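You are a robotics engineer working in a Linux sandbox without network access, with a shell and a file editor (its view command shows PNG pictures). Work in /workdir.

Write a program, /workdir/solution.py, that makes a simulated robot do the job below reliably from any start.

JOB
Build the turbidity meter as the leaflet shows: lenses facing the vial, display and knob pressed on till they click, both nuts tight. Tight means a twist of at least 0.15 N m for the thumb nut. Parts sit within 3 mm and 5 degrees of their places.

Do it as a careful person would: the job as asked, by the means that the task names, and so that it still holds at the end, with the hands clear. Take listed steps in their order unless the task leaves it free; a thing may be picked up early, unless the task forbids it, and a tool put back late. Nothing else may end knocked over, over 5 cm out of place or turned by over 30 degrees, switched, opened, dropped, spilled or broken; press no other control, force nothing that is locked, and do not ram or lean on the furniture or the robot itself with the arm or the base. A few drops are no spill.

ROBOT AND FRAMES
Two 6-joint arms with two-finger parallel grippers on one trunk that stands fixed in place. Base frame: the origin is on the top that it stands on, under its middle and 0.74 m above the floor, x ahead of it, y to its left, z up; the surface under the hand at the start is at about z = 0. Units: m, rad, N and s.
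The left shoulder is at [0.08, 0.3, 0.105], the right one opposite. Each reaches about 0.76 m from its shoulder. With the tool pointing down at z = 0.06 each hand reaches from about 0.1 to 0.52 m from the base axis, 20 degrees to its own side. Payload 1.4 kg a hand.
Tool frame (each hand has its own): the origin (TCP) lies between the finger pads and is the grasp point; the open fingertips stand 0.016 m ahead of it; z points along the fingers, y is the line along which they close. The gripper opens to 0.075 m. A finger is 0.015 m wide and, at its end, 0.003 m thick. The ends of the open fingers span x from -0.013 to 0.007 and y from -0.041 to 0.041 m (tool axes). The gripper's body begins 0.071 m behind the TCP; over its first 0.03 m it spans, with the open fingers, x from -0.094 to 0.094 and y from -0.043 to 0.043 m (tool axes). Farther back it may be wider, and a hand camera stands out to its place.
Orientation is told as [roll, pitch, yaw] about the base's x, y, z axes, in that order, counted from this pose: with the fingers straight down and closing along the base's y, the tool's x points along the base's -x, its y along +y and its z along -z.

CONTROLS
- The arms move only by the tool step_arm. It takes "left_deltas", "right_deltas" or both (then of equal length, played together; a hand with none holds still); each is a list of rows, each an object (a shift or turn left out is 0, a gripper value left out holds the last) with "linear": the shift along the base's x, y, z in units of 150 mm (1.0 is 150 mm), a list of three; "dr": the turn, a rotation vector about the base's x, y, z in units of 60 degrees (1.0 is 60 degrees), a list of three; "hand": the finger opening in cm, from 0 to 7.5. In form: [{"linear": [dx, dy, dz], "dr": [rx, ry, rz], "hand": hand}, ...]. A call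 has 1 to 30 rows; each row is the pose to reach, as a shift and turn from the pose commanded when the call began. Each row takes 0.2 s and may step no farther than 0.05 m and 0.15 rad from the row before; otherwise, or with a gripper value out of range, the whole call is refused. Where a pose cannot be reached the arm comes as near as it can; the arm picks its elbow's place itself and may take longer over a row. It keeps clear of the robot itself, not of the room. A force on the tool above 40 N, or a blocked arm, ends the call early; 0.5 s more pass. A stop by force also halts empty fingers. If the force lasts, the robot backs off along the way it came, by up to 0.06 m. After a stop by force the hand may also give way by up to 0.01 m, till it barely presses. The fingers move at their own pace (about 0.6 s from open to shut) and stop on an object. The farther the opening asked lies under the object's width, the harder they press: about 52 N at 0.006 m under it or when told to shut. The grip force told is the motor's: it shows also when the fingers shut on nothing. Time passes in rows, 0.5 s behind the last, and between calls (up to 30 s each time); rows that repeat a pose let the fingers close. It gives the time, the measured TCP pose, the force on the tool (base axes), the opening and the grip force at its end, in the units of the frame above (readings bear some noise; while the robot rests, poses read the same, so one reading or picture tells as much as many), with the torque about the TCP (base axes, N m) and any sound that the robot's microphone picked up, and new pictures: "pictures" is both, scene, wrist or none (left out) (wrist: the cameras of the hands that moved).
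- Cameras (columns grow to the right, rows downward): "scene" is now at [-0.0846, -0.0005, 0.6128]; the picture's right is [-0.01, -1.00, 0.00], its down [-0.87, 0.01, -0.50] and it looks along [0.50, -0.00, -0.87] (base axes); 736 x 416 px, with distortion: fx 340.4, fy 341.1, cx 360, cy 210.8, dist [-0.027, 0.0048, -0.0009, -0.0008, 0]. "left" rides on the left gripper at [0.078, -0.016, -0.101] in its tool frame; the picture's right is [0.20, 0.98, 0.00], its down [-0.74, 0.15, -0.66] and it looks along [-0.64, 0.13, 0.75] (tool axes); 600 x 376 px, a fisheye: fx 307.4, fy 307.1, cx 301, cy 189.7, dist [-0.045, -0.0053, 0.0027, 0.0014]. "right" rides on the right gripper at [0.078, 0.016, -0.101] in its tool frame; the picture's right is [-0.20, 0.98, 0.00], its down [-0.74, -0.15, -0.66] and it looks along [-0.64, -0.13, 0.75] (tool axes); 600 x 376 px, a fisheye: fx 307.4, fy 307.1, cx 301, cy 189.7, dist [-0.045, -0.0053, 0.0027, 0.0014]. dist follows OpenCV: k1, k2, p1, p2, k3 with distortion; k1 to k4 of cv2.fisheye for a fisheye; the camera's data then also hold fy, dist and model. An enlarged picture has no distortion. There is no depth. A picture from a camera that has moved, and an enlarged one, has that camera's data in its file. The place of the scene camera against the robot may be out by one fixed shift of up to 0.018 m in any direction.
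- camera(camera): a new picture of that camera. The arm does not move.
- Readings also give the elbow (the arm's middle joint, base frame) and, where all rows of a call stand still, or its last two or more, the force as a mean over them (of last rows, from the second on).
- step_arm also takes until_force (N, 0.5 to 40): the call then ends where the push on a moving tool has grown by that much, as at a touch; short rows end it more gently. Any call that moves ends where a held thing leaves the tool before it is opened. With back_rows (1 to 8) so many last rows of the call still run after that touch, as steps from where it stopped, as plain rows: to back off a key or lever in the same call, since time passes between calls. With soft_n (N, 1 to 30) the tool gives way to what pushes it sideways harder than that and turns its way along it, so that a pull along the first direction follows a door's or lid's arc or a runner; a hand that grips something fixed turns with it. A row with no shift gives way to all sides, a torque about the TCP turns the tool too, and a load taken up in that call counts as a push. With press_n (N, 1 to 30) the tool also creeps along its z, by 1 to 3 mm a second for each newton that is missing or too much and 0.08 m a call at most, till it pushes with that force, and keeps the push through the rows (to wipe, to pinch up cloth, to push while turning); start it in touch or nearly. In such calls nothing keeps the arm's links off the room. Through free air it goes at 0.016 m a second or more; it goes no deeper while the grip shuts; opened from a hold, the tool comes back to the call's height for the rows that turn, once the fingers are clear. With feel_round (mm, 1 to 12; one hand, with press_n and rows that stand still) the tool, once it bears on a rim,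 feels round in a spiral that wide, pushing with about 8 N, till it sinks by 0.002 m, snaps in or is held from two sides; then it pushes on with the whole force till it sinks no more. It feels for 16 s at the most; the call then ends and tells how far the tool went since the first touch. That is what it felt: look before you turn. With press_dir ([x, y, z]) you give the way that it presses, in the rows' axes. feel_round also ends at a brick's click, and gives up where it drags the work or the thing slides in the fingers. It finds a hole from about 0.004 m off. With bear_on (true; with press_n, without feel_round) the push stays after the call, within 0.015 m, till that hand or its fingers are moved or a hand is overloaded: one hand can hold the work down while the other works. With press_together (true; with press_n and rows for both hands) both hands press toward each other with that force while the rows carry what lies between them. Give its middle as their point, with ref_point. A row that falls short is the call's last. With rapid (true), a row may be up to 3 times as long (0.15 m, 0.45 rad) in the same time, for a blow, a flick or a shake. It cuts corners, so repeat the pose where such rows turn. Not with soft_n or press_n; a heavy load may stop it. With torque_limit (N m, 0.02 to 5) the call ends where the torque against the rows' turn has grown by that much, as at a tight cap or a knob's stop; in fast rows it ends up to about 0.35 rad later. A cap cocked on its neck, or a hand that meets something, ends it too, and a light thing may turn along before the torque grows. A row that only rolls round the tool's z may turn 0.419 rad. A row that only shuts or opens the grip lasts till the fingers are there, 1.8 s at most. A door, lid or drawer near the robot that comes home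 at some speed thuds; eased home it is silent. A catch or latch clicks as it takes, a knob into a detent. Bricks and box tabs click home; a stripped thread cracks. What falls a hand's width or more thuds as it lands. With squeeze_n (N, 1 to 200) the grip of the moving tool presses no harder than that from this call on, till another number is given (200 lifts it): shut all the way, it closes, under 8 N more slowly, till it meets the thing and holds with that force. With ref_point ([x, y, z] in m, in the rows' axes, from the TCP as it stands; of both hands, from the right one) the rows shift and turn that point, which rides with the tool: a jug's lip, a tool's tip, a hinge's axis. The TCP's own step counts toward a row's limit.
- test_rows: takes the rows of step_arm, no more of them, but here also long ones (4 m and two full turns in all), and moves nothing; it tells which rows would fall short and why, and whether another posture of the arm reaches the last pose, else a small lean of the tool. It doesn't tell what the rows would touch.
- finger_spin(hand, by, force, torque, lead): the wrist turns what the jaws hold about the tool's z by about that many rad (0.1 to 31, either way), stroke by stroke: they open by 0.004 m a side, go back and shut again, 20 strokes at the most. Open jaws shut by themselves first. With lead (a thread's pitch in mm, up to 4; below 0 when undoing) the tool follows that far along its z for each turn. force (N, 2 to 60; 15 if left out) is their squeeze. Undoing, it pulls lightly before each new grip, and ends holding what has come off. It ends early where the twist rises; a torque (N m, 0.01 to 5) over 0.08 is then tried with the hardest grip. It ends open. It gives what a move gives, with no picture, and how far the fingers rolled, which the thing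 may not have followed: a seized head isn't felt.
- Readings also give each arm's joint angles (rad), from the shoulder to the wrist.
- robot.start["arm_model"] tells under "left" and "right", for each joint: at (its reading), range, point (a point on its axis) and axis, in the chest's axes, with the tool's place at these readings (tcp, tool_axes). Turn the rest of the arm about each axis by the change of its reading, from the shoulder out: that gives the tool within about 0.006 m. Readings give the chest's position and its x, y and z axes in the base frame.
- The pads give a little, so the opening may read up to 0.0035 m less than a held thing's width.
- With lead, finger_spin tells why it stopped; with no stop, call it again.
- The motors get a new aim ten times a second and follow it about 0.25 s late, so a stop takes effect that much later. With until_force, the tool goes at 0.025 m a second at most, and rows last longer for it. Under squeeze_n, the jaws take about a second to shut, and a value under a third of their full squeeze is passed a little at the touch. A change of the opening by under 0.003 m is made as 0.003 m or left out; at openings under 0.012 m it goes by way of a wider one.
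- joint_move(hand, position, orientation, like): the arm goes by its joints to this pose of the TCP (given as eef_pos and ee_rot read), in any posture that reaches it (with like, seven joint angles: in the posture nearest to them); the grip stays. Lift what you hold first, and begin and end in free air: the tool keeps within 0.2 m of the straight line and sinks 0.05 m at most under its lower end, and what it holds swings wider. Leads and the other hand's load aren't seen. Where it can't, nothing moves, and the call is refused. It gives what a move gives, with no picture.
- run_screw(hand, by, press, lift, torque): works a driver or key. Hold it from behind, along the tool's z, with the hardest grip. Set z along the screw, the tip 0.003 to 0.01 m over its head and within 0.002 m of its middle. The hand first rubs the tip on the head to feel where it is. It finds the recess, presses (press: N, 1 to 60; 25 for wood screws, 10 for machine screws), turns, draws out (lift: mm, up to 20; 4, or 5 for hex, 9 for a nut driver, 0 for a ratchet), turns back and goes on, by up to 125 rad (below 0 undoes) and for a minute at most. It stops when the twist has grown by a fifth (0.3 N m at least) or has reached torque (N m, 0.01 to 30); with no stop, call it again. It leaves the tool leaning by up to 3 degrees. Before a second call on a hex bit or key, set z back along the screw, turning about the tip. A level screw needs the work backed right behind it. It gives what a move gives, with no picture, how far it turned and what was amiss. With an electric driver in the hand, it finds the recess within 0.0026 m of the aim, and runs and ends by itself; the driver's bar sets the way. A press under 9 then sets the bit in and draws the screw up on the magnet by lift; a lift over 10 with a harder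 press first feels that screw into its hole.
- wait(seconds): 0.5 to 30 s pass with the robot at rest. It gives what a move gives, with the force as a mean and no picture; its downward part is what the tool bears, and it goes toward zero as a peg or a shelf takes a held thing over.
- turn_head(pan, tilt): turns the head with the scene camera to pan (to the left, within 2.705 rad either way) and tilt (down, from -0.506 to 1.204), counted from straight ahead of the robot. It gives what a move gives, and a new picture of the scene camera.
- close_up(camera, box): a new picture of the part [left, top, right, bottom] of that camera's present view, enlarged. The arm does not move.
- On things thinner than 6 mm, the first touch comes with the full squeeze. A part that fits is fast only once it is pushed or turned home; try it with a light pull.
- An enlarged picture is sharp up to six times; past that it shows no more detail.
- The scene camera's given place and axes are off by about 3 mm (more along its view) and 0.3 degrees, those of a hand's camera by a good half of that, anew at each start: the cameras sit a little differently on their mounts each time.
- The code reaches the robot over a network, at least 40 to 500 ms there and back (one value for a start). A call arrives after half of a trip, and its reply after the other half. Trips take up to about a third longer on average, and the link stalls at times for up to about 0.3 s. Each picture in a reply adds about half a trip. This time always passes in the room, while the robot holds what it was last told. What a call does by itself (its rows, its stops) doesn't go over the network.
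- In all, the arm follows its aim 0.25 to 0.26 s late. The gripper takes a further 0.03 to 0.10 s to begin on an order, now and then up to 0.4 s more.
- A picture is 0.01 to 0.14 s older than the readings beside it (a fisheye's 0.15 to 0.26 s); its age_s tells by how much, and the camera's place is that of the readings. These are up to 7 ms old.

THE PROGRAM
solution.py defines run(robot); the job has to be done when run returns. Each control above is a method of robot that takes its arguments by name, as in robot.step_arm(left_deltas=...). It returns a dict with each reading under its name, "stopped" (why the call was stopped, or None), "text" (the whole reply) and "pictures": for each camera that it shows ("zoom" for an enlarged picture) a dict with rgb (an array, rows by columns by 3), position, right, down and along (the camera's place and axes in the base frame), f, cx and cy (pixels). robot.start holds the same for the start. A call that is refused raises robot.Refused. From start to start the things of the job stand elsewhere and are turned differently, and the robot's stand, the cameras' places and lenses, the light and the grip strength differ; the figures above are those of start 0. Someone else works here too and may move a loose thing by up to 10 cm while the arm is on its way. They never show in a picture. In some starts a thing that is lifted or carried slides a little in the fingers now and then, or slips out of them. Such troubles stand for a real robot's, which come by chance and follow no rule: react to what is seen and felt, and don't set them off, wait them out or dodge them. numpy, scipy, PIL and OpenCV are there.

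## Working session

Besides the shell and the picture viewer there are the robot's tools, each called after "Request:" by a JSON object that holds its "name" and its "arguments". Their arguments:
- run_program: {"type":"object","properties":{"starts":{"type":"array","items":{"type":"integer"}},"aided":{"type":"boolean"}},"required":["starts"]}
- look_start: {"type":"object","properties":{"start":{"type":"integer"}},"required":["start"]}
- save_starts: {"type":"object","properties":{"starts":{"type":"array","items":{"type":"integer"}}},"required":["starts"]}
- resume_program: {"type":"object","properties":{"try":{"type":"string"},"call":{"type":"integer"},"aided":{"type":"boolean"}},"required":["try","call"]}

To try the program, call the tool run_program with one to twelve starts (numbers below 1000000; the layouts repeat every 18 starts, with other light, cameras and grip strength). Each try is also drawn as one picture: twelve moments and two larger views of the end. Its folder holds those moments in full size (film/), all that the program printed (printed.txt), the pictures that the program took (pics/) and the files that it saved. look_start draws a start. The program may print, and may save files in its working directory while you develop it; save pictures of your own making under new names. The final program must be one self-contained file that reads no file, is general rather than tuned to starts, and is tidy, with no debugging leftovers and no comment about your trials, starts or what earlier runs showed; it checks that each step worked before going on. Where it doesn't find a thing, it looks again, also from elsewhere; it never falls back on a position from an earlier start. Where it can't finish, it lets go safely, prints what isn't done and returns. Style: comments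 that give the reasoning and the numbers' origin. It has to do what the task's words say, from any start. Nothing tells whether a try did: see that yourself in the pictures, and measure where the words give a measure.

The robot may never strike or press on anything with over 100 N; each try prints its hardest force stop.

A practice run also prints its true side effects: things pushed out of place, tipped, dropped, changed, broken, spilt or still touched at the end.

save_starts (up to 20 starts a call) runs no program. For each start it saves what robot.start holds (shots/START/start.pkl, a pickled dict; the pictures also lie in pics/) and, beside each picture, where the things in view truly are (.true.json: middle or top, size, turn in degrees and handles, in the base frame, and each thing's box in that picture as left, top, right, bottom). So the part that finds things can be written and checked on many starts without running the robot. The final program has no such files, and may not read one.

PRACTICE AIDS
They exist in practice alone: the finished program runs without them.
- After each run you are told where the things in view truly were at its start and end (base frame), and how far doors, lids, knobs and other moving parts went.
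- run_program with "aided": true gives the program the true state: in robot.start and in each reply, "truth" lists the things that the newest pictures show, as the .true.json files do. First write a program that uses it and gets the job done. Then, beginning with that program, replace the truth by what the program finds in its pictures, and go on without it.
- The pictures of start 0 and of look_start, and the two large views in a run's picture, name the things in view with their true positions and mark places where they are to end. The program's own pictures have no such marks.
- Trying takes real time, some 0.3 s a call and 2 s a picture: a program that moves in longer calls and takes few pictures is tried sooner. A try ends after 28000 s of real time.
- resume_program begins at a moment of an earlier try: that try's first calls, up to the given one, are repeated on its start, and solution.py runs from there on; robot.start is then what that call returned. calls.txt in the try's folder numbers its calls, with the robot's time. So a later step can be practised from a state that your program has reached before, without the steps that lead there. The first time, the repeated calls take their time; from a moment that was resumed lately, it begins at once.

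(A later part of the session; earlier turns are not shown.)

```bash
cd /workdir && python3 - <<'EOF'
import pickle,numpy as np
np.set_printoptions(precision=4,suppress=True,linewidth=150)
from scipy.spatial.transform import Rotation as Rot
for st in (0,7):
  s=pickle.load(open(f'shots/{st}/start.pkl','rb'))
  print(s['chest position'],s['chest axes'],s['head pan, tilt'])
  for h in ('left','right'):
    m=s['arm_model'][h]
    at=np.array(m['at']);P=np.array(m['point']);A=np.array(m['axis'])
    q=np.array([0,0,0,np.pi/2,np.pi/2,np.pi/2,0])
    T=np.eye(4)
    for i in range(7):
        if i==2: continue
        p=T[:3,:3]@P[i]+T[:3,3]; a=T[:3,:3]@A[i]
        if st==0: print(h,i,p,a)
        R=Rot.from_rotvec(A[i]/np.linalg.norm(A[i])*(q[i]-at[i])).as_matrix()
        E=np.eye(4);E[:3,:3]=R;E[:3,3]=P[i]-R@P[i]
        T=T@E
    print(T[:3,:3]@m['tcp']+T[:3,3], (T[:3,:3]@np.array(m['tool_axes']).T).T.ravel())
    from numpy import array
    R=Rot.from_euler('xyz',s[h+'_ee_rot']).as_matrix()@np.diag([-1,1,-1.]); c=s['pictures'][h]
    print('cam',R.T@(c['position']-s[h+'_eef_pos']),(R.T@np.array([c['right'],c['down'],c['along']]).T).T.ravel(),c['f'],c['cx'],c['cy'],c['dist'])
for st in range(18):
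  s=pickle.load(open(f'shots/{st}/start.pkl','rb')); c=s['pictures']['scene']; l=s['pictures']['left']
  print(st,c['position'],s['head pan, tilt'],c['f'],c['cx'],c['cy'],l['f'],l['cx'],l['cy'],s['left_eef_pos'],s['right_eef_pos'])
EOF
```

```text
[-0.0, -0.0002, 0.1049] [[1.0, 0.0, 0.0], [0.0, 1.0, 0.0], [0.0, 0.0, 1.0]] [-0.007, 1.049]
left 0 [ 0.06    0.3    -0.0409] [ 0.  0. -1.]
left 1 [0.08   0.2999 0.    ] [0. 1. 0.]
left 3 [0.08   0.2999 0.264 ] [0. 1. 0.]
left 4 [0.325  0.2999 0.324 ] [ 0.  1. -0.]
left 5 [0.3645 0.3    0.25  ] [ 1. -0.  0.]
left 6 [0.325  0.3    0.2148] [-0. -0.  1.]
[0.281  0.3    0.0837] [-1.      0.0001 -0.      0.0001  1.      0.      0.      0.     -1.    ]
cam [ 0.0773 -0.0164 -0.1018] [ 0.2052  0.9787 -0.0002 -0.738   0.1546 -0.6567 -0.6428  0.1349  0.7541] 307.4 301.0 189.7 [-0.045  -0.0053  0.0027  0.0014]
right 0 [ 0.06   -0.3    -0.0409] [0. 0. 1.]
right 1 [ 0.08   -0.2999  0.    ] [-0.  1.  0.]
right 3 [ 0.08   -0.3     0.2641] [-0.  1. -0.]
right 4 [ 0.325  -0.3     0.3241] [-0.  1.  0.]
right 5 [ 0.3644 -0.3     0.25  ] [-1.     -0.     -0.0001]
right 6 [ 0.325  -0.3     0.2147] [ 0.0001 -0.0001 -1.    ]
[ 0.281  -0.3001  0.0837] [-1.      0.0001 -0.0001  0.0001  1.     -0.0001  0.0001 -0.0001 -1.    ]
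cam [ 0.0776  0.0163 -0.1007] [-0.202   0.9794 -0.0006 -0.7388 -0.1529 -0.6563 -0.6429 -0.1322  0.7545] 307.4 301.0 189.7 [-0.045  -0.0053  0.0027  0.0014]
[0.0002, -0.0002, 0.1051] [[1.0, 0.0, 0.0], [0.0, 1.0, 0.0], [0.0, 0.0, 1.0]] [0.15, 0.955]
[0.2809 0.3    0.0837] [-1. -0. -0.  0.  1. -0.  0.  0. -1.]
cam [ 0.0769 -0.0166 -0.1021] [ 0.2047  0.9788  0.0004 -0.7378  0.1546 -0.6571 -0.6432  0.1342  0.7539] 307.4 301.0 189.7 [-0.045  -0.0053  0.0027  0.0014]
[ 0.2809 -0.3001  0.0837] [-1.  0. -0. -0.  1. -0.  0. -0. -1.]
cam [ 0.0772  0.0163 -0.101 ] [-0.2013  0.9795  0.0002 -0.7387 -0.1517 -0.6567 -0.6432 -0.1323  0.7542] 307.4 301.0 189.7 [-0.045  -0.0053  0.0027  0.0014]
0 [-0.0846 -0.0005  0.6128] [-0.007, 1.049] 340.4 360.0 210.8 307.4 301.0 189.7 [0.397, 0.2964, 0.1083] [0.3987, -0.2969, 0.1167]
1 [-0.0772  0.0166  0.6221] [0.197, 0.932] 305.0 360.0 210.8 307.4 301.0 189.7 [0.3972, 0.2975, 0.1097] [0.3976, -0.297, 0.1184]
2 [-0.0729 -0.0103  0.6262] [-0.117, 0.885] 266.5 360.0 210.8 307.4 301.0 189.7 [0.3944, 0.298, 0.1041] [0.3982, -0.2971, 0.1233]
3 [-0.0857  0.0006  0.6117] [0.007, 1.063] 341.7 360.0 210.8 307.4 301.0 189.7 [0.3983, 0.2967, 0.1084] [0.3973, -0.2965, 0.117]
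4 [-0.0794  0.0045  0.6181] [0.056, 0.983] 345.9 360.0 210.8 307.4 301.0 189.7 [0.3972, 0.2966, 0.1114] [0.397, -0.2968, 0.1199]
5 [-0.0901 -0.0129  0.6088] [-0.183, 1.103] 349.5 360.0 210.8 307.4 301.0 189.7 [0.3987, 0.2967, 0.1026] [0.3978, -0.2967, 0.1176]
6 [-0.0875  0.0164  0.6117] [0.223, 1.063] 345.6 360.0 210.8 307.4 301.0 189.7 [0.3957, 0.2968, 0.1152] [0.3953, -0.2969, 0.1203]
7 [-0.0781  0.0123  0.6204] [0.15, 0.955] 362.9 360.0 210.8 307.4 301.0 189.7 [0.3946, 0.2973, 0.1113] [0.3965, -0.2971, 0.1194]
8 [-0.0759 -0.0027  0.6219] [-0.031, 0.935] 344.5 360.0 210.8 307.4 301.0 189.7 [0.3973, 0.2968, 0.1098] [0.3977, -0.2968, 0.1177]
9 [-0.0768 -0.0019  0.6207] [-0.023, 0.949] 268.8 360.0 210.8 307.4 301.0 189.7 [0.3934, 0.2967, 0.1114] [0.3969, -0.297, 0.1183]
10 [-0.079   0.0076  0.6187] [0.093, 0.974] 275.6 360.0 210.8 307.4 301.0 189.7 [0.3974, 0.2968, 0.1041] [0.3991, -0.2966, 0.1165]
11 [-0.0992 -0.0412  0.6109] [-0.595, 1.073] 364.7 360.0 210.8 307.4 301.0 189.7 [0.3972, 0.2969, 0.1101] [0.3974, -0.297, 0.1185]
12 [-0.0852 -0.0173  0.614 ] [-0.229, 1.033] 294.4 360.0 210.8 307.4 301.0 189.7 [0.397, 0.2963, 0.1099] [0.3971, -0.2966, 0.1188]
13 [-0.0906  0.0245  0.6111] [0.339, 1.072] 289.6 360.0 210.8 307.4 301.0 189.7 [0.3969, 0.2963, 0.1093] [0.3982, -0.2966, 0.1176]
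14 [-0.0837 -0.0177  0.6156] [-0.227, 1.012] 301.9 360.0 210.8 307.4 301.0 189.7 [0.3977, 0.2964, 0.1008] [0.3988, -0.2965, 0.1161]
15 [-0.0879 -0.0222  0.6128] [-0.298, 1.051] 347.4 360.0 210.8 307.4 301.0 189.7 [0.3962, 0.2966, 0.1124] [0.3948, -0.2972, 0.1209]
16 [-0.0792 -0.0025  0.6181] [-0.031, 0.983] 351.4 360.0 210.8 307.4 301.0 189.7 [0.3964, 0.2965, 0.1103] [0.3971, -0.2965, 0.1184]
17 [-0.0814  0.0035  0.6159] [0.044, 1.009] 319.0 360.0 210.8 307.4 301.0 189.7 [0.3985, 0.2966, 0.1203] [0.3995, -0.2966, 0.1268]
```

```bash
cd /workdir && cat > dev/xlib.py <<'EOF'
import numpy as np, time, pickle, os
from scipy.spatial.transform import Rotation as Rot
R0=np.diag([-1.,1.,-1.])
def rv(v): return Rot.from_rotvec(v).as_matrix()
def lg(R): return Rot.from_matrix(R).as_rotvec()
def toolR(rpy): return Rot.from_euler('xyz',rpy).as_matrix()@R0
def Rz(a): return rv([0,0,a])
def Ry(a): return rv([0,a,0])
def Rx(a): return rv([a,0,0])
def wrap(a): return (a+np.pi)%(2*np.pi)-np.pi
BASE={'left':np.array([0.06,0.3,0.105]),'right':np.array([0.06,-0.3,0.105])}
WOFF=np.array([-0.044,0,-0.1663])
L1=0.264; L2=np.hypot(0.245,0.06); A2=np.arctan2(0.06,0.245)
def fk(h,q):
    th,a,e,w,s,rho=q
    phi=a+e-np.pi/2; psi=phi+w-np.pi/2
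    r=0.02+L1*np.sin(a)+L2*np.cos(phi-A2)-0.074*np.sin(psi)
    z=L1*np.cos(a)-L2*np.sin(phi-A2)-0.074*np.cos(psi)
    R=Rz(th)@Ry(psi)@Rx(s)@Rz(rho)@R0
    return BASE[h]+[r*np.cos(th),r*np.sin(th),z]-R@WOFF,R
def ik(h,p,R):
    W=p+R@WOFF-BASE[h]; th=np.arctan2(W[1],W[0])
    psi,s,rho=Rot.from_matrix(Rz(-th)@R@R0).as_euler('YXZ')
    r=np.hypot(W[0],W[1])-0.02+0.074*np.sin(psi); z=W[2]+0.074*np.cos(psi)
    d=np.hypot(r,z)
    if d>L1+L2: return None
    a=np.arctan2(r,z)-np.arccos((L1*L1+d*d-L2*L2)/(2*L1*d))
    phi=np.arctan2(L1*np.cos(a)-z,r-L1*np.sin(a))+A2
    return np.array([th,a,phi+np.pi/2-a,psi-phi+np.pi/2,s,rho])
def okq(q): return q is not None and abs(q[3])<1.52 and abs(q[5])<2.03 and 0.3<q[2]<3.0 and -1.5<q[1]<2
class X:
    def __init__(s,robot):
        s.r=robot; s.last=robot.start; s.log=[]; s.f=open('log.txt','w')
    def p(s,*a): print(*a,file=s.f,flush=True)
    def pose(s,h): return np.array(s.last[h+'_eef_pos']),toolR(s.last[h+'_ee_rot'])
    def call(s,name,**k):
        r=getattr(s.r,name)(**k)
        if 'left_eef_pos' in r: s.last=r
        return r
    def rel(s,h,d,w=(0,0,0),hand=None,step=0.03,hold=0,**k):
        d=np.array(d,float); w=np.array(w,float)
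        n=max(1,int(np.ceil(max(np.linalg.norm(d)/step,np.linalg.norm(w)/0.14))))
        rows=[{'linear':list(d*(i+1)/n/0.15),'dr':list(w*(i+1)/n/(np.pi/3))} for i in range(n)]
        if hand is not None:
            for x in rows: x['hand']=hand
        rows+= [rows[-1]]*hold
        return s.call('step_arm',**{h+'_deltas':rows},**k)
    def goto(s,h,p,R,it=1,**k):
        for i in range(it):
            p0,R1=s.pose(h)
            r=s.rel(h,np.array(p)-p0,lg(R@R1.T),**k)
        return r
    def jgo(s,h,p,R,**k):
        q1=ik(h,np.array(p),R)
        while True:
            p0,Ra=s.pose(h); q0=ik(h,p0,Ra)
            n=1
            while True:
                P=[fk(h,q0+(q1-q0)*i/n) for i in range(n+1)]
                P=[(np.array([a[0],a[1],max(a[2],min(p0[2],p[2]))]),b) for a,b in P]
                if all(np.linalg.norm(P[i+1][0]-P[i][0])<0.045 and np.linalg.norm(lg(P[i+1][1]@P[i][1].T))<0.14 for i in range(n)): break
                n+=1
            rows=[{'linear':list((a-p0)/0.15),'dr':list(lg(b@Ra.T)/(np.pi/3))} for a,b in P[1:21]]
            r=s.call('step_arm',**{h+'_deltas':rows},**k)
            if n<=20 or r['stopped']: return r
    def show(s,h,tag=''):
        l=s.last
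        s.p(tag,'t',l['t'],l[h+'_eef_pos'],l[h+'_ee_rot'],'F',l[h+'_wrist_force'],'T',l[h+'_ft_torque'],'w',l[h+'_gripper_width'],l[h+'_grasp_force'],l['stopped'])
    def save(s,tag,pic):
        s.log.append((tag,pic,{k:v for k,v in s.last.items() if k not in('pictures','arm_model')}))
    def dump(s): pickle.dump(s.log,open('log.pkl','wb'))
def project(c,P):
    Q=(np.atleast_2d(P)-c['position'])@np.array([c['right'],c['down'],c['along']]).T
    x=Q[:,:2]/Q[:,2:]; r=np.linalg.norm(x,axis=1,keepdims=True)+1e-12
    if c.get('model')=='fisheye':
        t=np.arctan(r); k=c['dist']; x=x/r*t*(1+k[0]*t**2+k[1]*t**4+k[2]*t**6+k[3]*t**8)
    elif 'dist' in c:
        k=c['dist']; x=x*(1+k[0]*r**2+k[1]*r**4)
    return x*[c['f'],c.get('fy',c['f'])]+[c['cx'],c['cy']]
def boxfor(c,centre,rad):
    P=np.array(centre)+rad*np.array([c['right'],c['down'],-np.array(c['right']),-np.array(c['down'])])
    u=project(c,P); H,W=c['rgb'].shape[:2]
    return [int(max(0,u[:,0].min())),int(max(0,u[:,1].min())),int(min(W,u[:,0].max())),int(min(H,u[:,1].max()))]
EOF
cat dev/xlib.py > solution.py; cat >> solution.py <<'EOF'
def run(robot):
    x=X(robot)
    T=robot.start['truth']
    x.call('turn_head',pan=0,tilt=1.1)
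    home={h:x.pose(h) for h in BASE}
    for h in BASE:
        for i,t in enumerate(T):
            c=np.array(t['centre'])
            if 'rotor' in t['name'] or 'leaflet' in t['name'] or (c[1]>0)!=(h=='left'): continue
            th=np.arctan2(*(c-BASE[h])[1::-1])
            big=max(t['size'])>0.1
            for rho in (-1.3,0,1.3):
                R=Rz(th+rho)@R0
                p=c+[0,0,0]; p[2]=0.105 if (big or c[2]>0.02) else 0.095
                p-=Rz(th+rho)@[0.03,0,0]
                if not okq(ik(h,p,R)) or p[0]>0.46: continue
                x.jgo(h,p,R); x.goto(h,p,R)
                r=x.call('camera',camera=h); pic=r['pictures'][h]; x.save((t['name'],h,'full',rho),pic)
                r=x.call('close_up',camera=h,box=boxfor(pic,c,np.linalg.norm(t['size'])/2*(0.6 if big else 1)+0.008))
                x.save((t['name'],h,'zoom',rho),r['pictures']['zoom'])
        x.jgo(h,*home[h])
    x.dump()
EOF
```

```text
(no output)
```

Request:
{"name": "run_program", "arguments": {"starts": [3,8], "aided": true}}

```text
start 3: the program ran to its end; ended at 145 s after 136 calls; force stops 0; side effects: none; picture: runs/005_start3/film.png
truly, at the start (base frame, m): meter chassis middle [0.179, 0.036, 0.032], turned 85.0 degrees; optics block middle [0.246, 0.256, 0.01], turned 160.0 degrees; lamp card middle [0.466, 0.137, 0.017], turned -119.0 degrees; beam sensor card middle [0.29, 0.172, 0.017], turned -112.0 degrees; scatter sensor card middle [0.413, 0.302, 0.017], turned -83.0 degrees; main board middle [0.286, 0.066, 0.025], turned 60.0 degrees; battery pack middle [0.46, -0.257, 0.011], turned 38.0 degrees; meter cover middle [0.322, -0.264, 0.023], turned 49.0 degrees; measuring vial middle [0.38, 0.132, 0.031], turned -24.0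 degrees; light hood middle [0.511, 0.314, 0.017], turned 117.0 degrees; display module middle [0.402, -0.02, 0.007], turned -145.0 degrees; thumb nut middle [0.328, -0.03, 0.009], turned -102.0 degrees; thumb nut middle [0.476, 0.177, 0.009], turned -167.0 degrees; reading knob middle [0.454, 0.02, 0.009], turned 136.0 degrees; knurled rotor nut middle [0.37, -0.455, 0.007], turned 90.0 degrees; rotor plate middle [0.28, -0.47, 0.004], turned -95.0 degrees
truly, at the end (base frame, m): meter chassis middle [0.179, 0.036, 0.032], turned 85.0 degrees; optics block middle [0.246, 0.256, 0.01], turned 160.0 degrees; lamp card middle [0.466, 0.137, 0.017], turned -119.0 degrees; beam sensor card middle [0.29, 0.172, 0.017], turned -112.0 degrees; scatter sensor card middle [0.413, 0.302, 0.017], turned -83.0 degrees; main board middle [0.286, 0.066, 0.025], turned 60.0 degrees; battery pack middle [0.46, -0.257, 0.011], turned 38.0 degrees; meter cover middle [0.258, -0.253, 0.023], turned 50.0 degrees; measuring vial middle [0.38, 0.132, 0.031], turned -24.0 degrees; light hood middle [0.511, 0.314, 0.017], turned 117.0 degrees; display module middle [0.402, -0.02, 0.007], turned -145.0 degrees; thumb nut middle [0.328, -0.03, 0.009], turned -102.0 degrees; thumb nut middle [0.476, 0.177, 0.009], turned -167.0 degrees; reading knob middle [0.454, 0.02, 0.009], turned 136.0 degrees; knurled rotor nut middle [0.37, -0.455, 0.007], turned 90.0 degrees; rotor plate middle [0.28, -0.47, 0.004], turned -95.0 degrees

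start 8: the program ran to its end; ended at 225 s after 163 calls; force stops 0; side effects: none; picture: runs/005_start8/film.png
truly, at the start (base frame, m): meter chassis middle [0.201, -0.05, 0.032], turned 162.0 degrees; optics block middle [0.267, 0.132, 0.01], turned 166.0 degrees; lamp card middle [0.475, 0.135, 0.017], turned -76.0 degrees; beam sensor card middle [0.377, 0.275, 0.017], turned -88.0 degrees; scatter sensor card middle [0.23, 0.192, 0.017], turned -56.0 degrees; main board middle [0.368, -0.294, 0.025], turned 154.0 degrees; battery pack middle [0.36, 0.147, 0.011], turned -64.0 degrees; meter cover middle [0.388, 0.006, 0.023], turned -100.0 degrees; measuring vial middle [0.292, 0.301, 0.031], turned -11.0 degrees; light hood middle [0.259, 0.378, 0.017], turned 137.0 degrees; display module middle [0.169, 0.076, 0.007], turned -9.0 degrees; thumb nut middle [0.283, 0.061, 0.009], turned 139.0 degrees; thumb nut middle [0.433, -0.147, 0.009], turned 131.0 degrees; reading knob middle [0.303, -0.171, 0.009], turned 5.0 degrees; knurled rotor nut middle [0.37, -0.455, 0.007], turned 90.0 degrees; rotor plate middle [0.28, -0.47, 0.004], turned -95.0 degrees
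truly, at the end (base frame, m): meter chassis middle [0.201, -0.05, 0.032], turned 162.0 degrees; optics block middle [0.267, 0.132, 0.01], turned 166.0 degrees; lamp card middle [0.475, 0.135, 0.017], turned -76.0 degrees; beam sensor card middle [0.377, 0.275, 0.017], turned -88.0 degrees; scatter sensor card middle [0.23, 0.192, 0.017], turned -56.0 degrees; main board middle [0.368, -0.294, 0.025], turned 154.0 degrees; battery pack middle [0.36, 0.147, 0.011], turned -64.0 degrees; meter cover middle [0.388, 0.006, 0.023], turned -100.0 degrees; measuring vial middle [0.292, 0.301, 0.031], turned -11.0 degrees; light hood middle [0.259, 0.378, 0.017], turned 137.0 degrees; display module middle [0.169, 0.076, 0.007], turned -9.0 degrees; thumb nut middle [0.283, 0.061, 0.009], turned 139.0 degrees; thumb nut middle [0.433, -0.147, 0.009], turned 131.0 degrees; reading knob middle [0.303, -0.171, 0.009], turned 5.0 degrees; knurled rotor nut middle [0.37, -0.455, 0.007], turned 90.0 degrees; rotor plate middle [0.28, -0.47, 0.004], turned -95.0 degrees
```

```bash
cd /workdir && cat > dev/sheet.py <<'EOF'
import numpy as np, cv2
def sheet(ims,labels=None,cols=4,w=400,h=None,path='/tmp/s.png',rot=False):
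    h=h or int(w*ims[0].shape[0]/ims[0].shape[1])
    rows=(len(ims)+cols-1)//cols
    out=np.zeros((rows*h,cols*w,3),np.uint8)
    for i,im in enumerate(ims):
        if rot: im=im[::-1,::-1]
        s=min(w/im.shape[1],h/im.shape[0]); a=cv2.resize(np.ascontiguousarray(im),None,fx=s,fy=s,interpolation=cv2.INTER_AREA if s<1 else cv2.INTER_CUBIC)[:h,:w]
        a=np.ascontiguousarray(a)
        if labels: cv2.putText(a,str(labels[i]),(3,14),0,0.45,(255,255,0),1,cv2.LINE_AA)
        out[i//cols*h:i//cols*h+a.shape[0],i%cols*w:i%cols*w+a.shape[1]]=a
    cv2.imwrite(path,out[...,::-1])
EOF
python3 - <<'EOF'
import sys; sys.path.insert(0,'/workdir/dev')
import pickle; from sheet import *
L=pickle.load(open('/workdir/runs/005_start3/log.pkl','rb'))
Z=[(i,l) for i,l in enumerate(L) if l[0][2]=='zoom']
print(len(Z))
sheet([l[1]['rgb'] for i,l in Z],[f'{i} {l[0][0]} {l[0][3]} f{l[1]["f"]:.0f}' for i,l in Z],cols=5,w=360,rot=True)
EOF
```

```text
33
```

View /tmp/s.png

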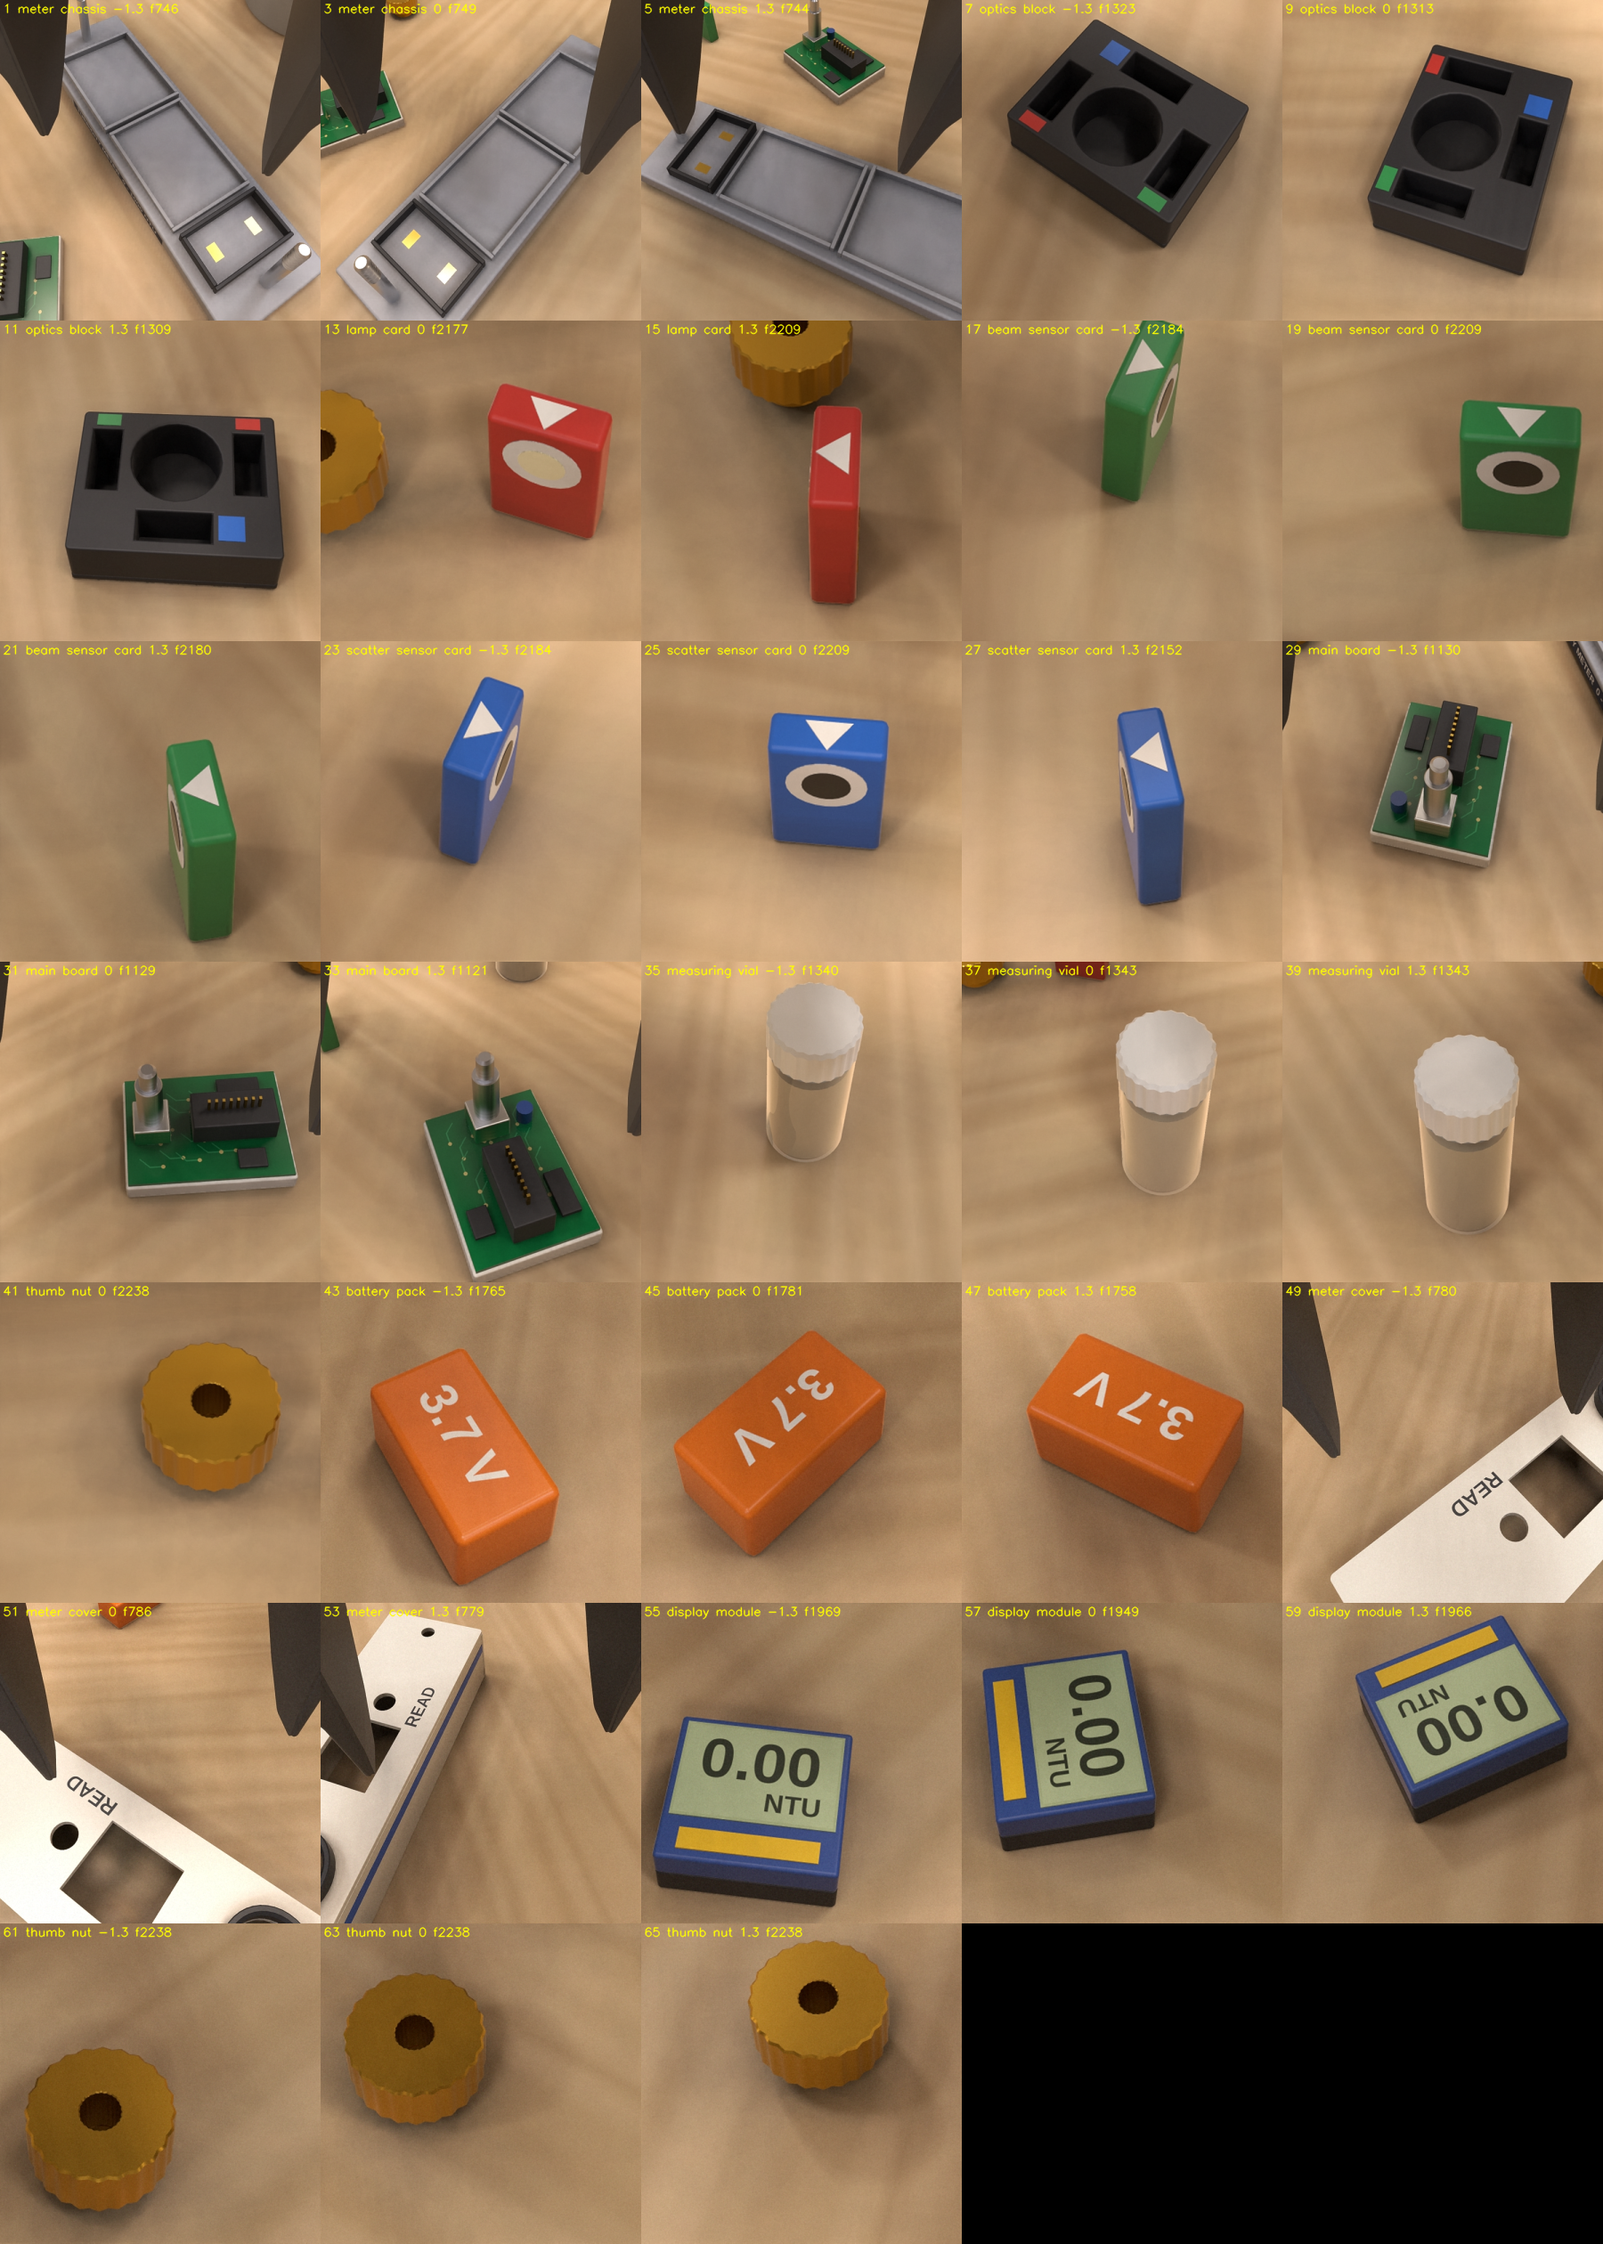

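```bash
cd /workdir && cat > dev/rect.py <<'EOF'
import sys; sys.path.insert(0,'/workdir/dev')
import pickle, json; from sheet import *; from xlib import *
def rect(c,centre,yaw,z,hx,hy,s,grid=5):
    xs=np.arange(-hx,hx,1/s); ys=np.arange(hy,-hy,-1/s)
    X,Y=np.meshgrid(xs,ys); P=np.stack([X,Y,0*X],-1).reshape(-1,3)/1000@Rz(yaw).T+[centre[0],centre[1],z/1000]
    u=project(c,P).reshape(*X.shape,2).astype(np.float32)
    im=cv2.remap(c['rgb'],u[...,0],u[...,1],cv2.INTER_CUBIC)
    im=(255*(im/255.)**0.7).astype(np.uint8)
    o=im.copy()
    for g in range(-200,200,grid):
        cv2.line(o,(int((g+hx)*s),0),(int((g+hx)*s),9999),(0,255,255) if g else (255,0,0),1)
        cv2.line(o,(0,int((hy-g)*s)),(9999,int((hy-g)*s)),(0,255,255) if g else (255,0,0),1)
    return cv2.addWeighted(im,0.75,o,0.25,0)
if __name__=='__main__':
    L=pickle.load(open('/workdir/runs/005_start3/log.pkl','rb'))
    T={t['name']:t for t in json.load(open('/workdir/shots/3/pics/000_scene.true.json'))['things']}
    print(L[1][1]['rgb'].shape)
    ims=[]
    for i,z in ((11,19),(31,6),(31,20),(55,14),(25,33),(45,22)):
        t=T[L[i][0][0]]; ims.append(rect(L[i][1],t['centre'],np.radians(t['yaw']),z,45,35,6))
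    sheet(ims,cols=3,w=540)
    L=pickle.load(open('/workdir/runs/005_start8/log.pkl','rb'))
    Z=[(i,l) for i,l in enumerate(L) if l[0][2]=='zoom' and l[0][0] in('light hood','reading knob','meter cover')]+[(i,l) for i,l in enumerate(L) if l[0][2]=='full' and l[0][0] in('meter chassis','meter cover')]
    sheet([l[1]['rgb'] for i,l in Z],[f'{i} {l[0][0]} {l[0][3]} f{l[1]["f"]:.0f}' for i,l in Z],cols=4,w=400,h=300,rot=True,path='/tmp/s2.png')
EOF
python3 dev/rect.py
```

```text
(600, 600, 3)
```

View /tmp/s.png

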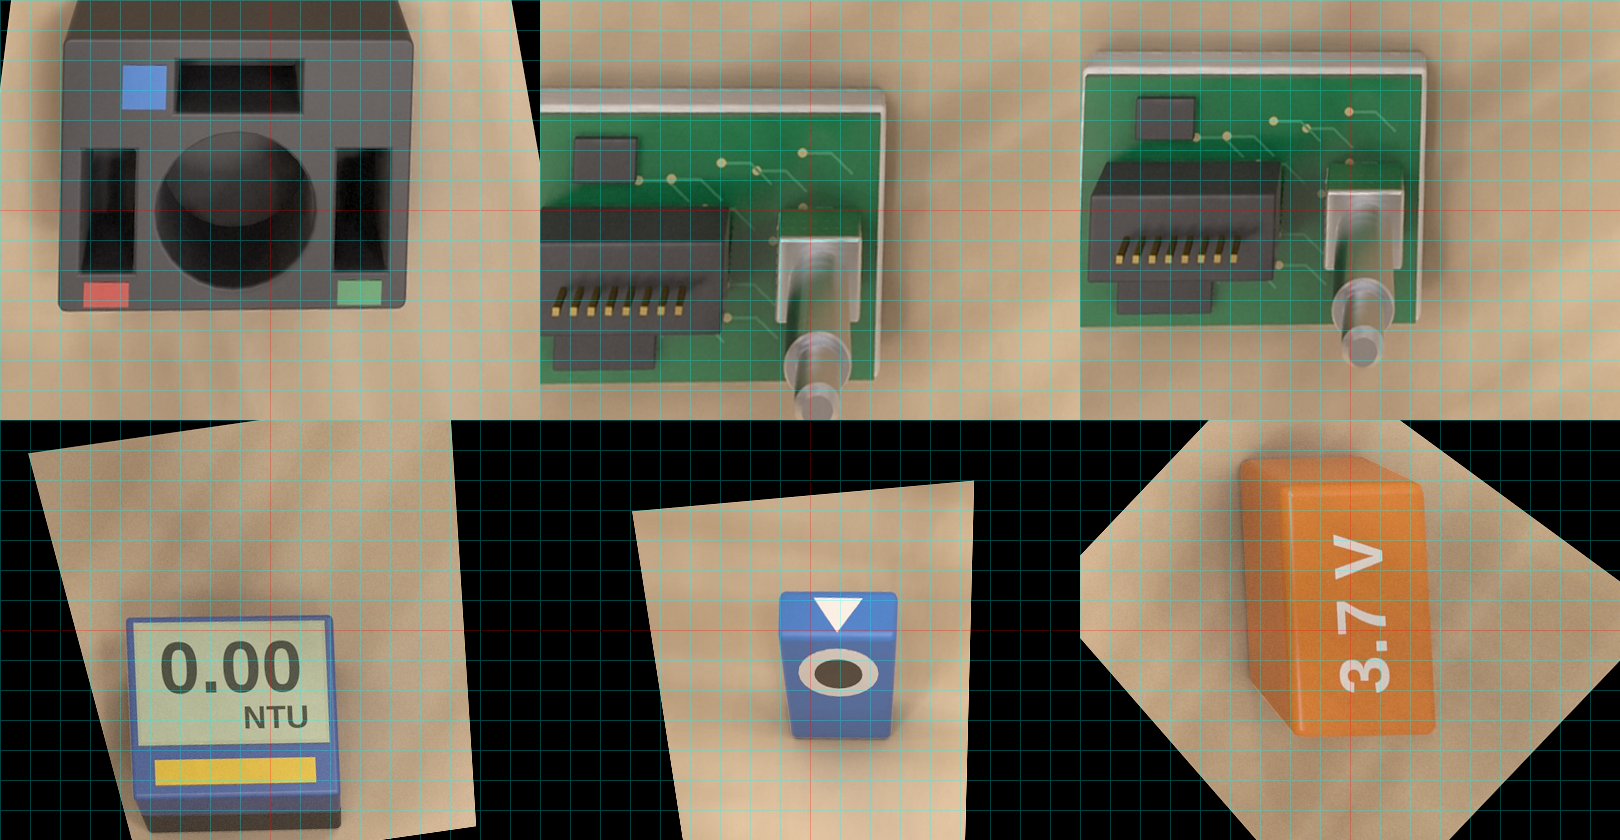

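View /tmp/s2.png

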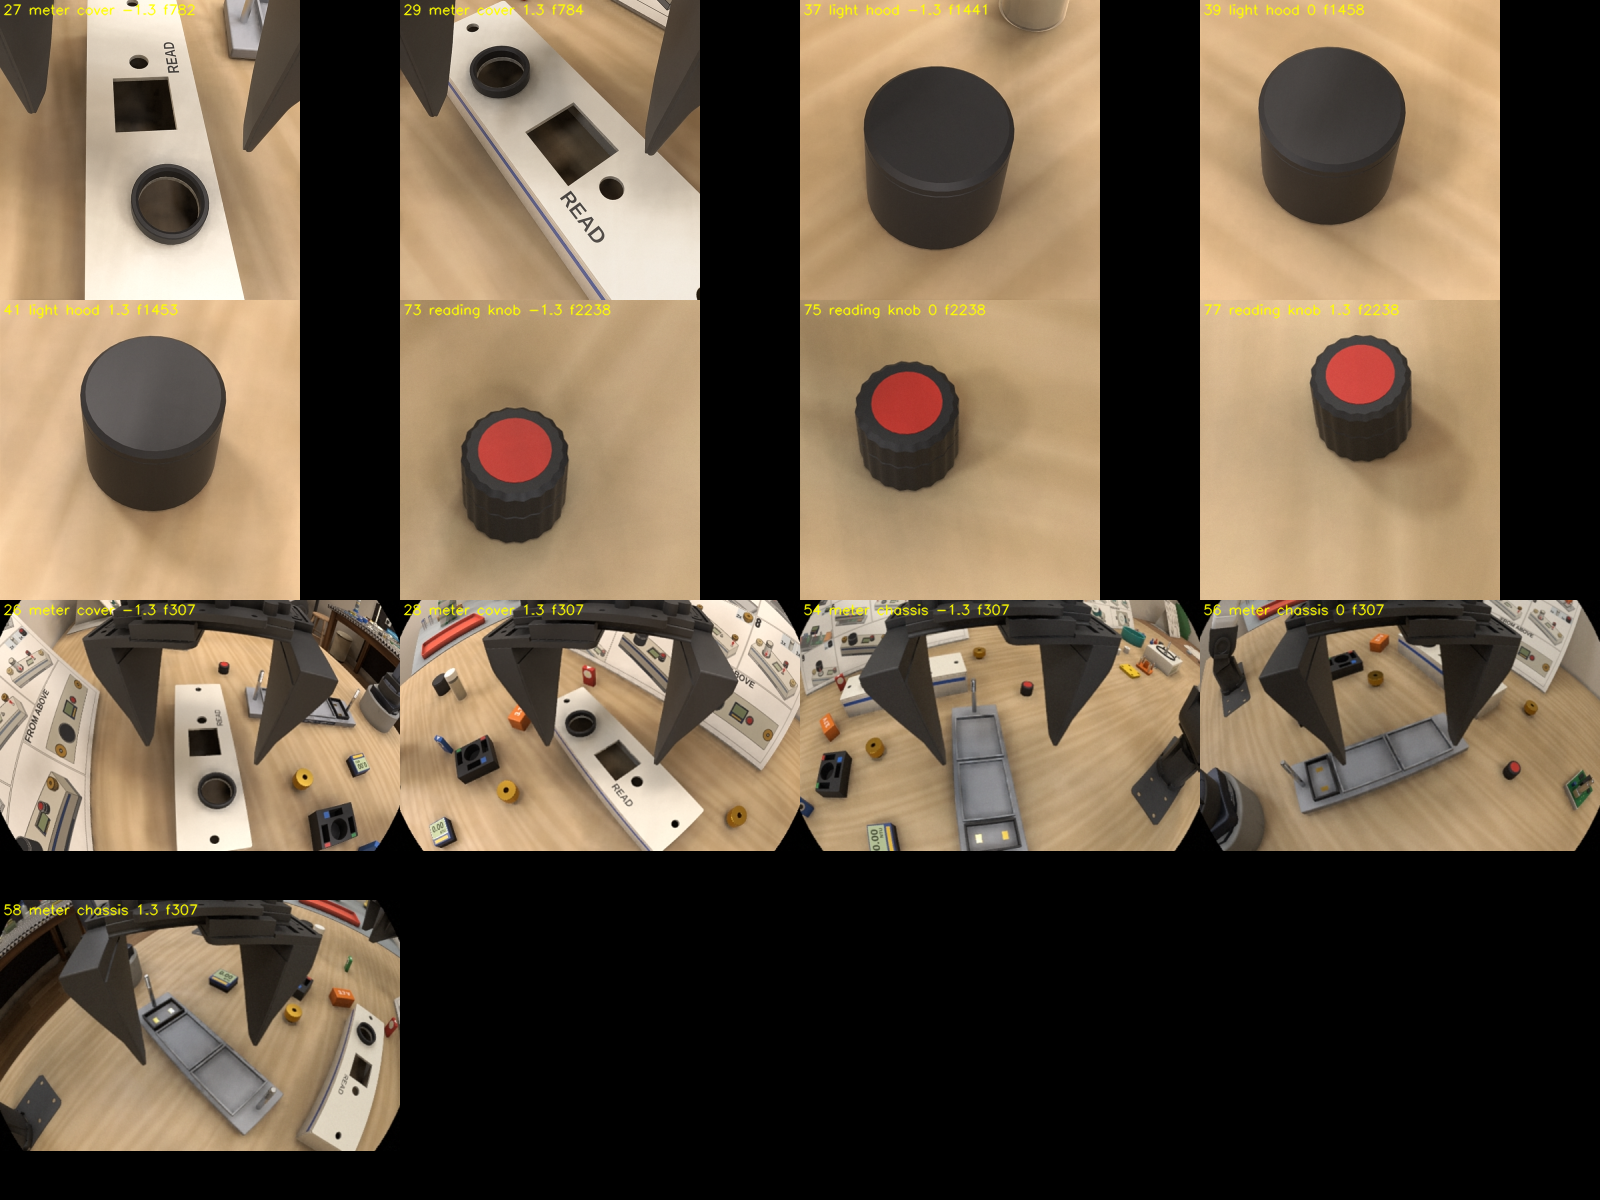

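```bash
cd /workdir && cat dev/xlib.py > solution.py; cat >> solution.py <<'EOF'
def run(robot):
    x=X(robot)
    T=robot.start['truth']
    for h,sg in (('left',1),('right',-1)):
        x.jgo(h,*fk(h,[0,0.0,1.5,1.3,0,0]))
        x.jgo(h,*fk(h,[sg*1.7,-0.2,1.7,1.3,0,0]))
        x.show(h)
    r=x.call('turn_head',pan=0,tilt=1.0); pic=r['pictures']['scene']; x.save(('all','scene','full',0),pic)
    T=r['truth']
    for t in T:
        if 'rotor' in t['name'] or 'roller' in t['name']: continue
        c=np.array(t['centre'])
        cs=[c]
        if t['name'] in('meter chassis','meter cover'): cs=[c+Rz(np.radians(t['yaw']))@[d,0,-0.01] for d in (-0.06,0,0.06)]
        for c in cs:
            r=x.call('close_up',camera='scene',box=boxfor(pic,c,0.06 if 'leaflet' not in t['name'] else 0.25))
            x.save((t['name'],'scene','zoom',0),r['pictures']['zoom'])
    h='left'
    p=np.array([0.25,0.0,0.28]); v=p-pic['position']; v/=np.linalg.norm(v)
    z=np.array([0.25,-1,0.]); z-=v*(v@z); z/=np.linalg.norm(z)
    for k,xa in enumerate((-v,np.cross(v,z),-np.cross(v,z))):
        R=np.array([xa,np.cross(z,xa),z]).T
        x.p(k,ik(h,p,R))
        try:
            x.jgo(h,p,R); x.goto(h,p,R)
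        except Exception as e: x.p(e); continue
        for hand in (7.5,2.5,0.8):
            x.rel(h,[0,0,0],hand=hand,hold=4); x.show(h)
            r=x.call('close_up',camera='scene',box=boxfor(pic,p-0.06*z,0.125))
            x.save(('grip',k,'zoom',hand),r['pictures']['zoom'])
    x.jgo(h,*fk(h,[-0.7,0.3,1.4,1.4,0,0]))
    for hand in (7.5,6,4.5,3,2,0.8,0):
        r=x.rel(h,[0,0,0],hand=hand,hold=4,pictures='wrist'); x.show(h)
        x.save(('fingers',h,'full',hand),r['pictures'][h])
    h='right'
    x.jgo('left',*fk('left',[1.0,0.0,1.5,1.4,0,0]))
    x.jgo(h,*fk(h,[0.7,0.3,1.4,1.4,0,0]))
    for hand in (7.5,6,4.5,3,2,0.8,0):
        r=x.rel(h,[0,0,0],hand=hand,hold=4,pictures='wrist'); x.show(h)
        x.save(('fingers',h,'full',hand),r['pictures'][h])
    x.dump()
EOF
```

```text
(no output)
```

Request:
{"name": "run_program", "arguments": {"starts": [3], "aided": true}}

```text
start 3: the program ran to its end; ended at 88 s after 67 calls; force stops 0; side effects: none; picture: runs/006_start3/film.png
truly, at the start (base frame, m): meter chassis middle [0.179, 0.036, 0.032], turned 85.0 degrees; optics block middle [0.246, 0.256, 0.01], turned 160.0 degrees; lamp card middle [0.466, 0.137, 0.017], turned -119.0 degrees; beam sensor card middle [0.29, 0.172, 0.017], turned -112.0 degrees; scatter sensor card middle [0.413, 0.302, 0.017], turned -83.0 degrees; main board middle [0.286, 0.066, 0.025], turned 60.0 degrees; battery pack middle [0.46, -0.257, 0.011], turned 38.0 degrees; meter cover middle [0.322, -0.264, 0.023], turned 49.0 degrees; measuring vial middle [0.38, 0.132, 0.031], turned -24.0 degrees; light hood middle [0.511, 0.314, 0.017], turned 117.0 degrees; display module middle [0.402, -0.02, 0.007], turned -145.0 degrees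; thumb nut middle [0.328, -0.03, 0.009], turned -102.0 degrees; thumb nut middle [0.476, 0.177, 0.009], turned -167.0 degrees; reading knob middle [0.454, 0.02, 0.009], turned 136.0 degrees; knurled rotor nut middle [0.37, -0.455, 0.007], turned 90.0 degrees; rotor plate middle [0.28, -0.47, 0.004], turned -95.0 degrees
truly, at the end (base frame, m): meter chassis middle [0.179, 0.036, 0.032], turned 85.0 degrees; optics block middle [0.246, 0.256, 0.01], turned 160.0 degrees; lamp card middle [0.466, 0.137, 0.017], turned -119.0 degrees; beam sensor card middle [0.29, 0.172, 0.017], turned -112.0 degrees; scatter sensor card middle [0.413, 0.302, 0.017], turned -83.0 degrees; main board middle [0.286, 0.066, 0.025], turned 60.0 degrees; battery pack middle [0.46, -0.257, 0.011], turned 38.0 degrees; meter cover middle [0.322, -0.264, 0.023], turned 49.0 degrees; measuring vial middle [0.38, 0.132, 0.031], turned -24.0 degrees; light hood middle [0.511, 0.314, 0.017], turned 117.0 degrees; display module middle [0.402, -0.02, 0.007], turned -145.0 degrees; thumb nut middle [0.328, -0.03, 0.009], turned -102.0 degrees; thumb nut middle [0.476, 0.177, 0.009], turned -167.0 degrees; reading knob middle [0.454, 0.02, 0.009], turned 136.0 degrees; meter leaflet middle [0.621, 0.026, 0.133], turned -89.0 degrees; knurled rotor nut middle [0.37, -0.455, 0.007], turned 90.0 degrees
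```

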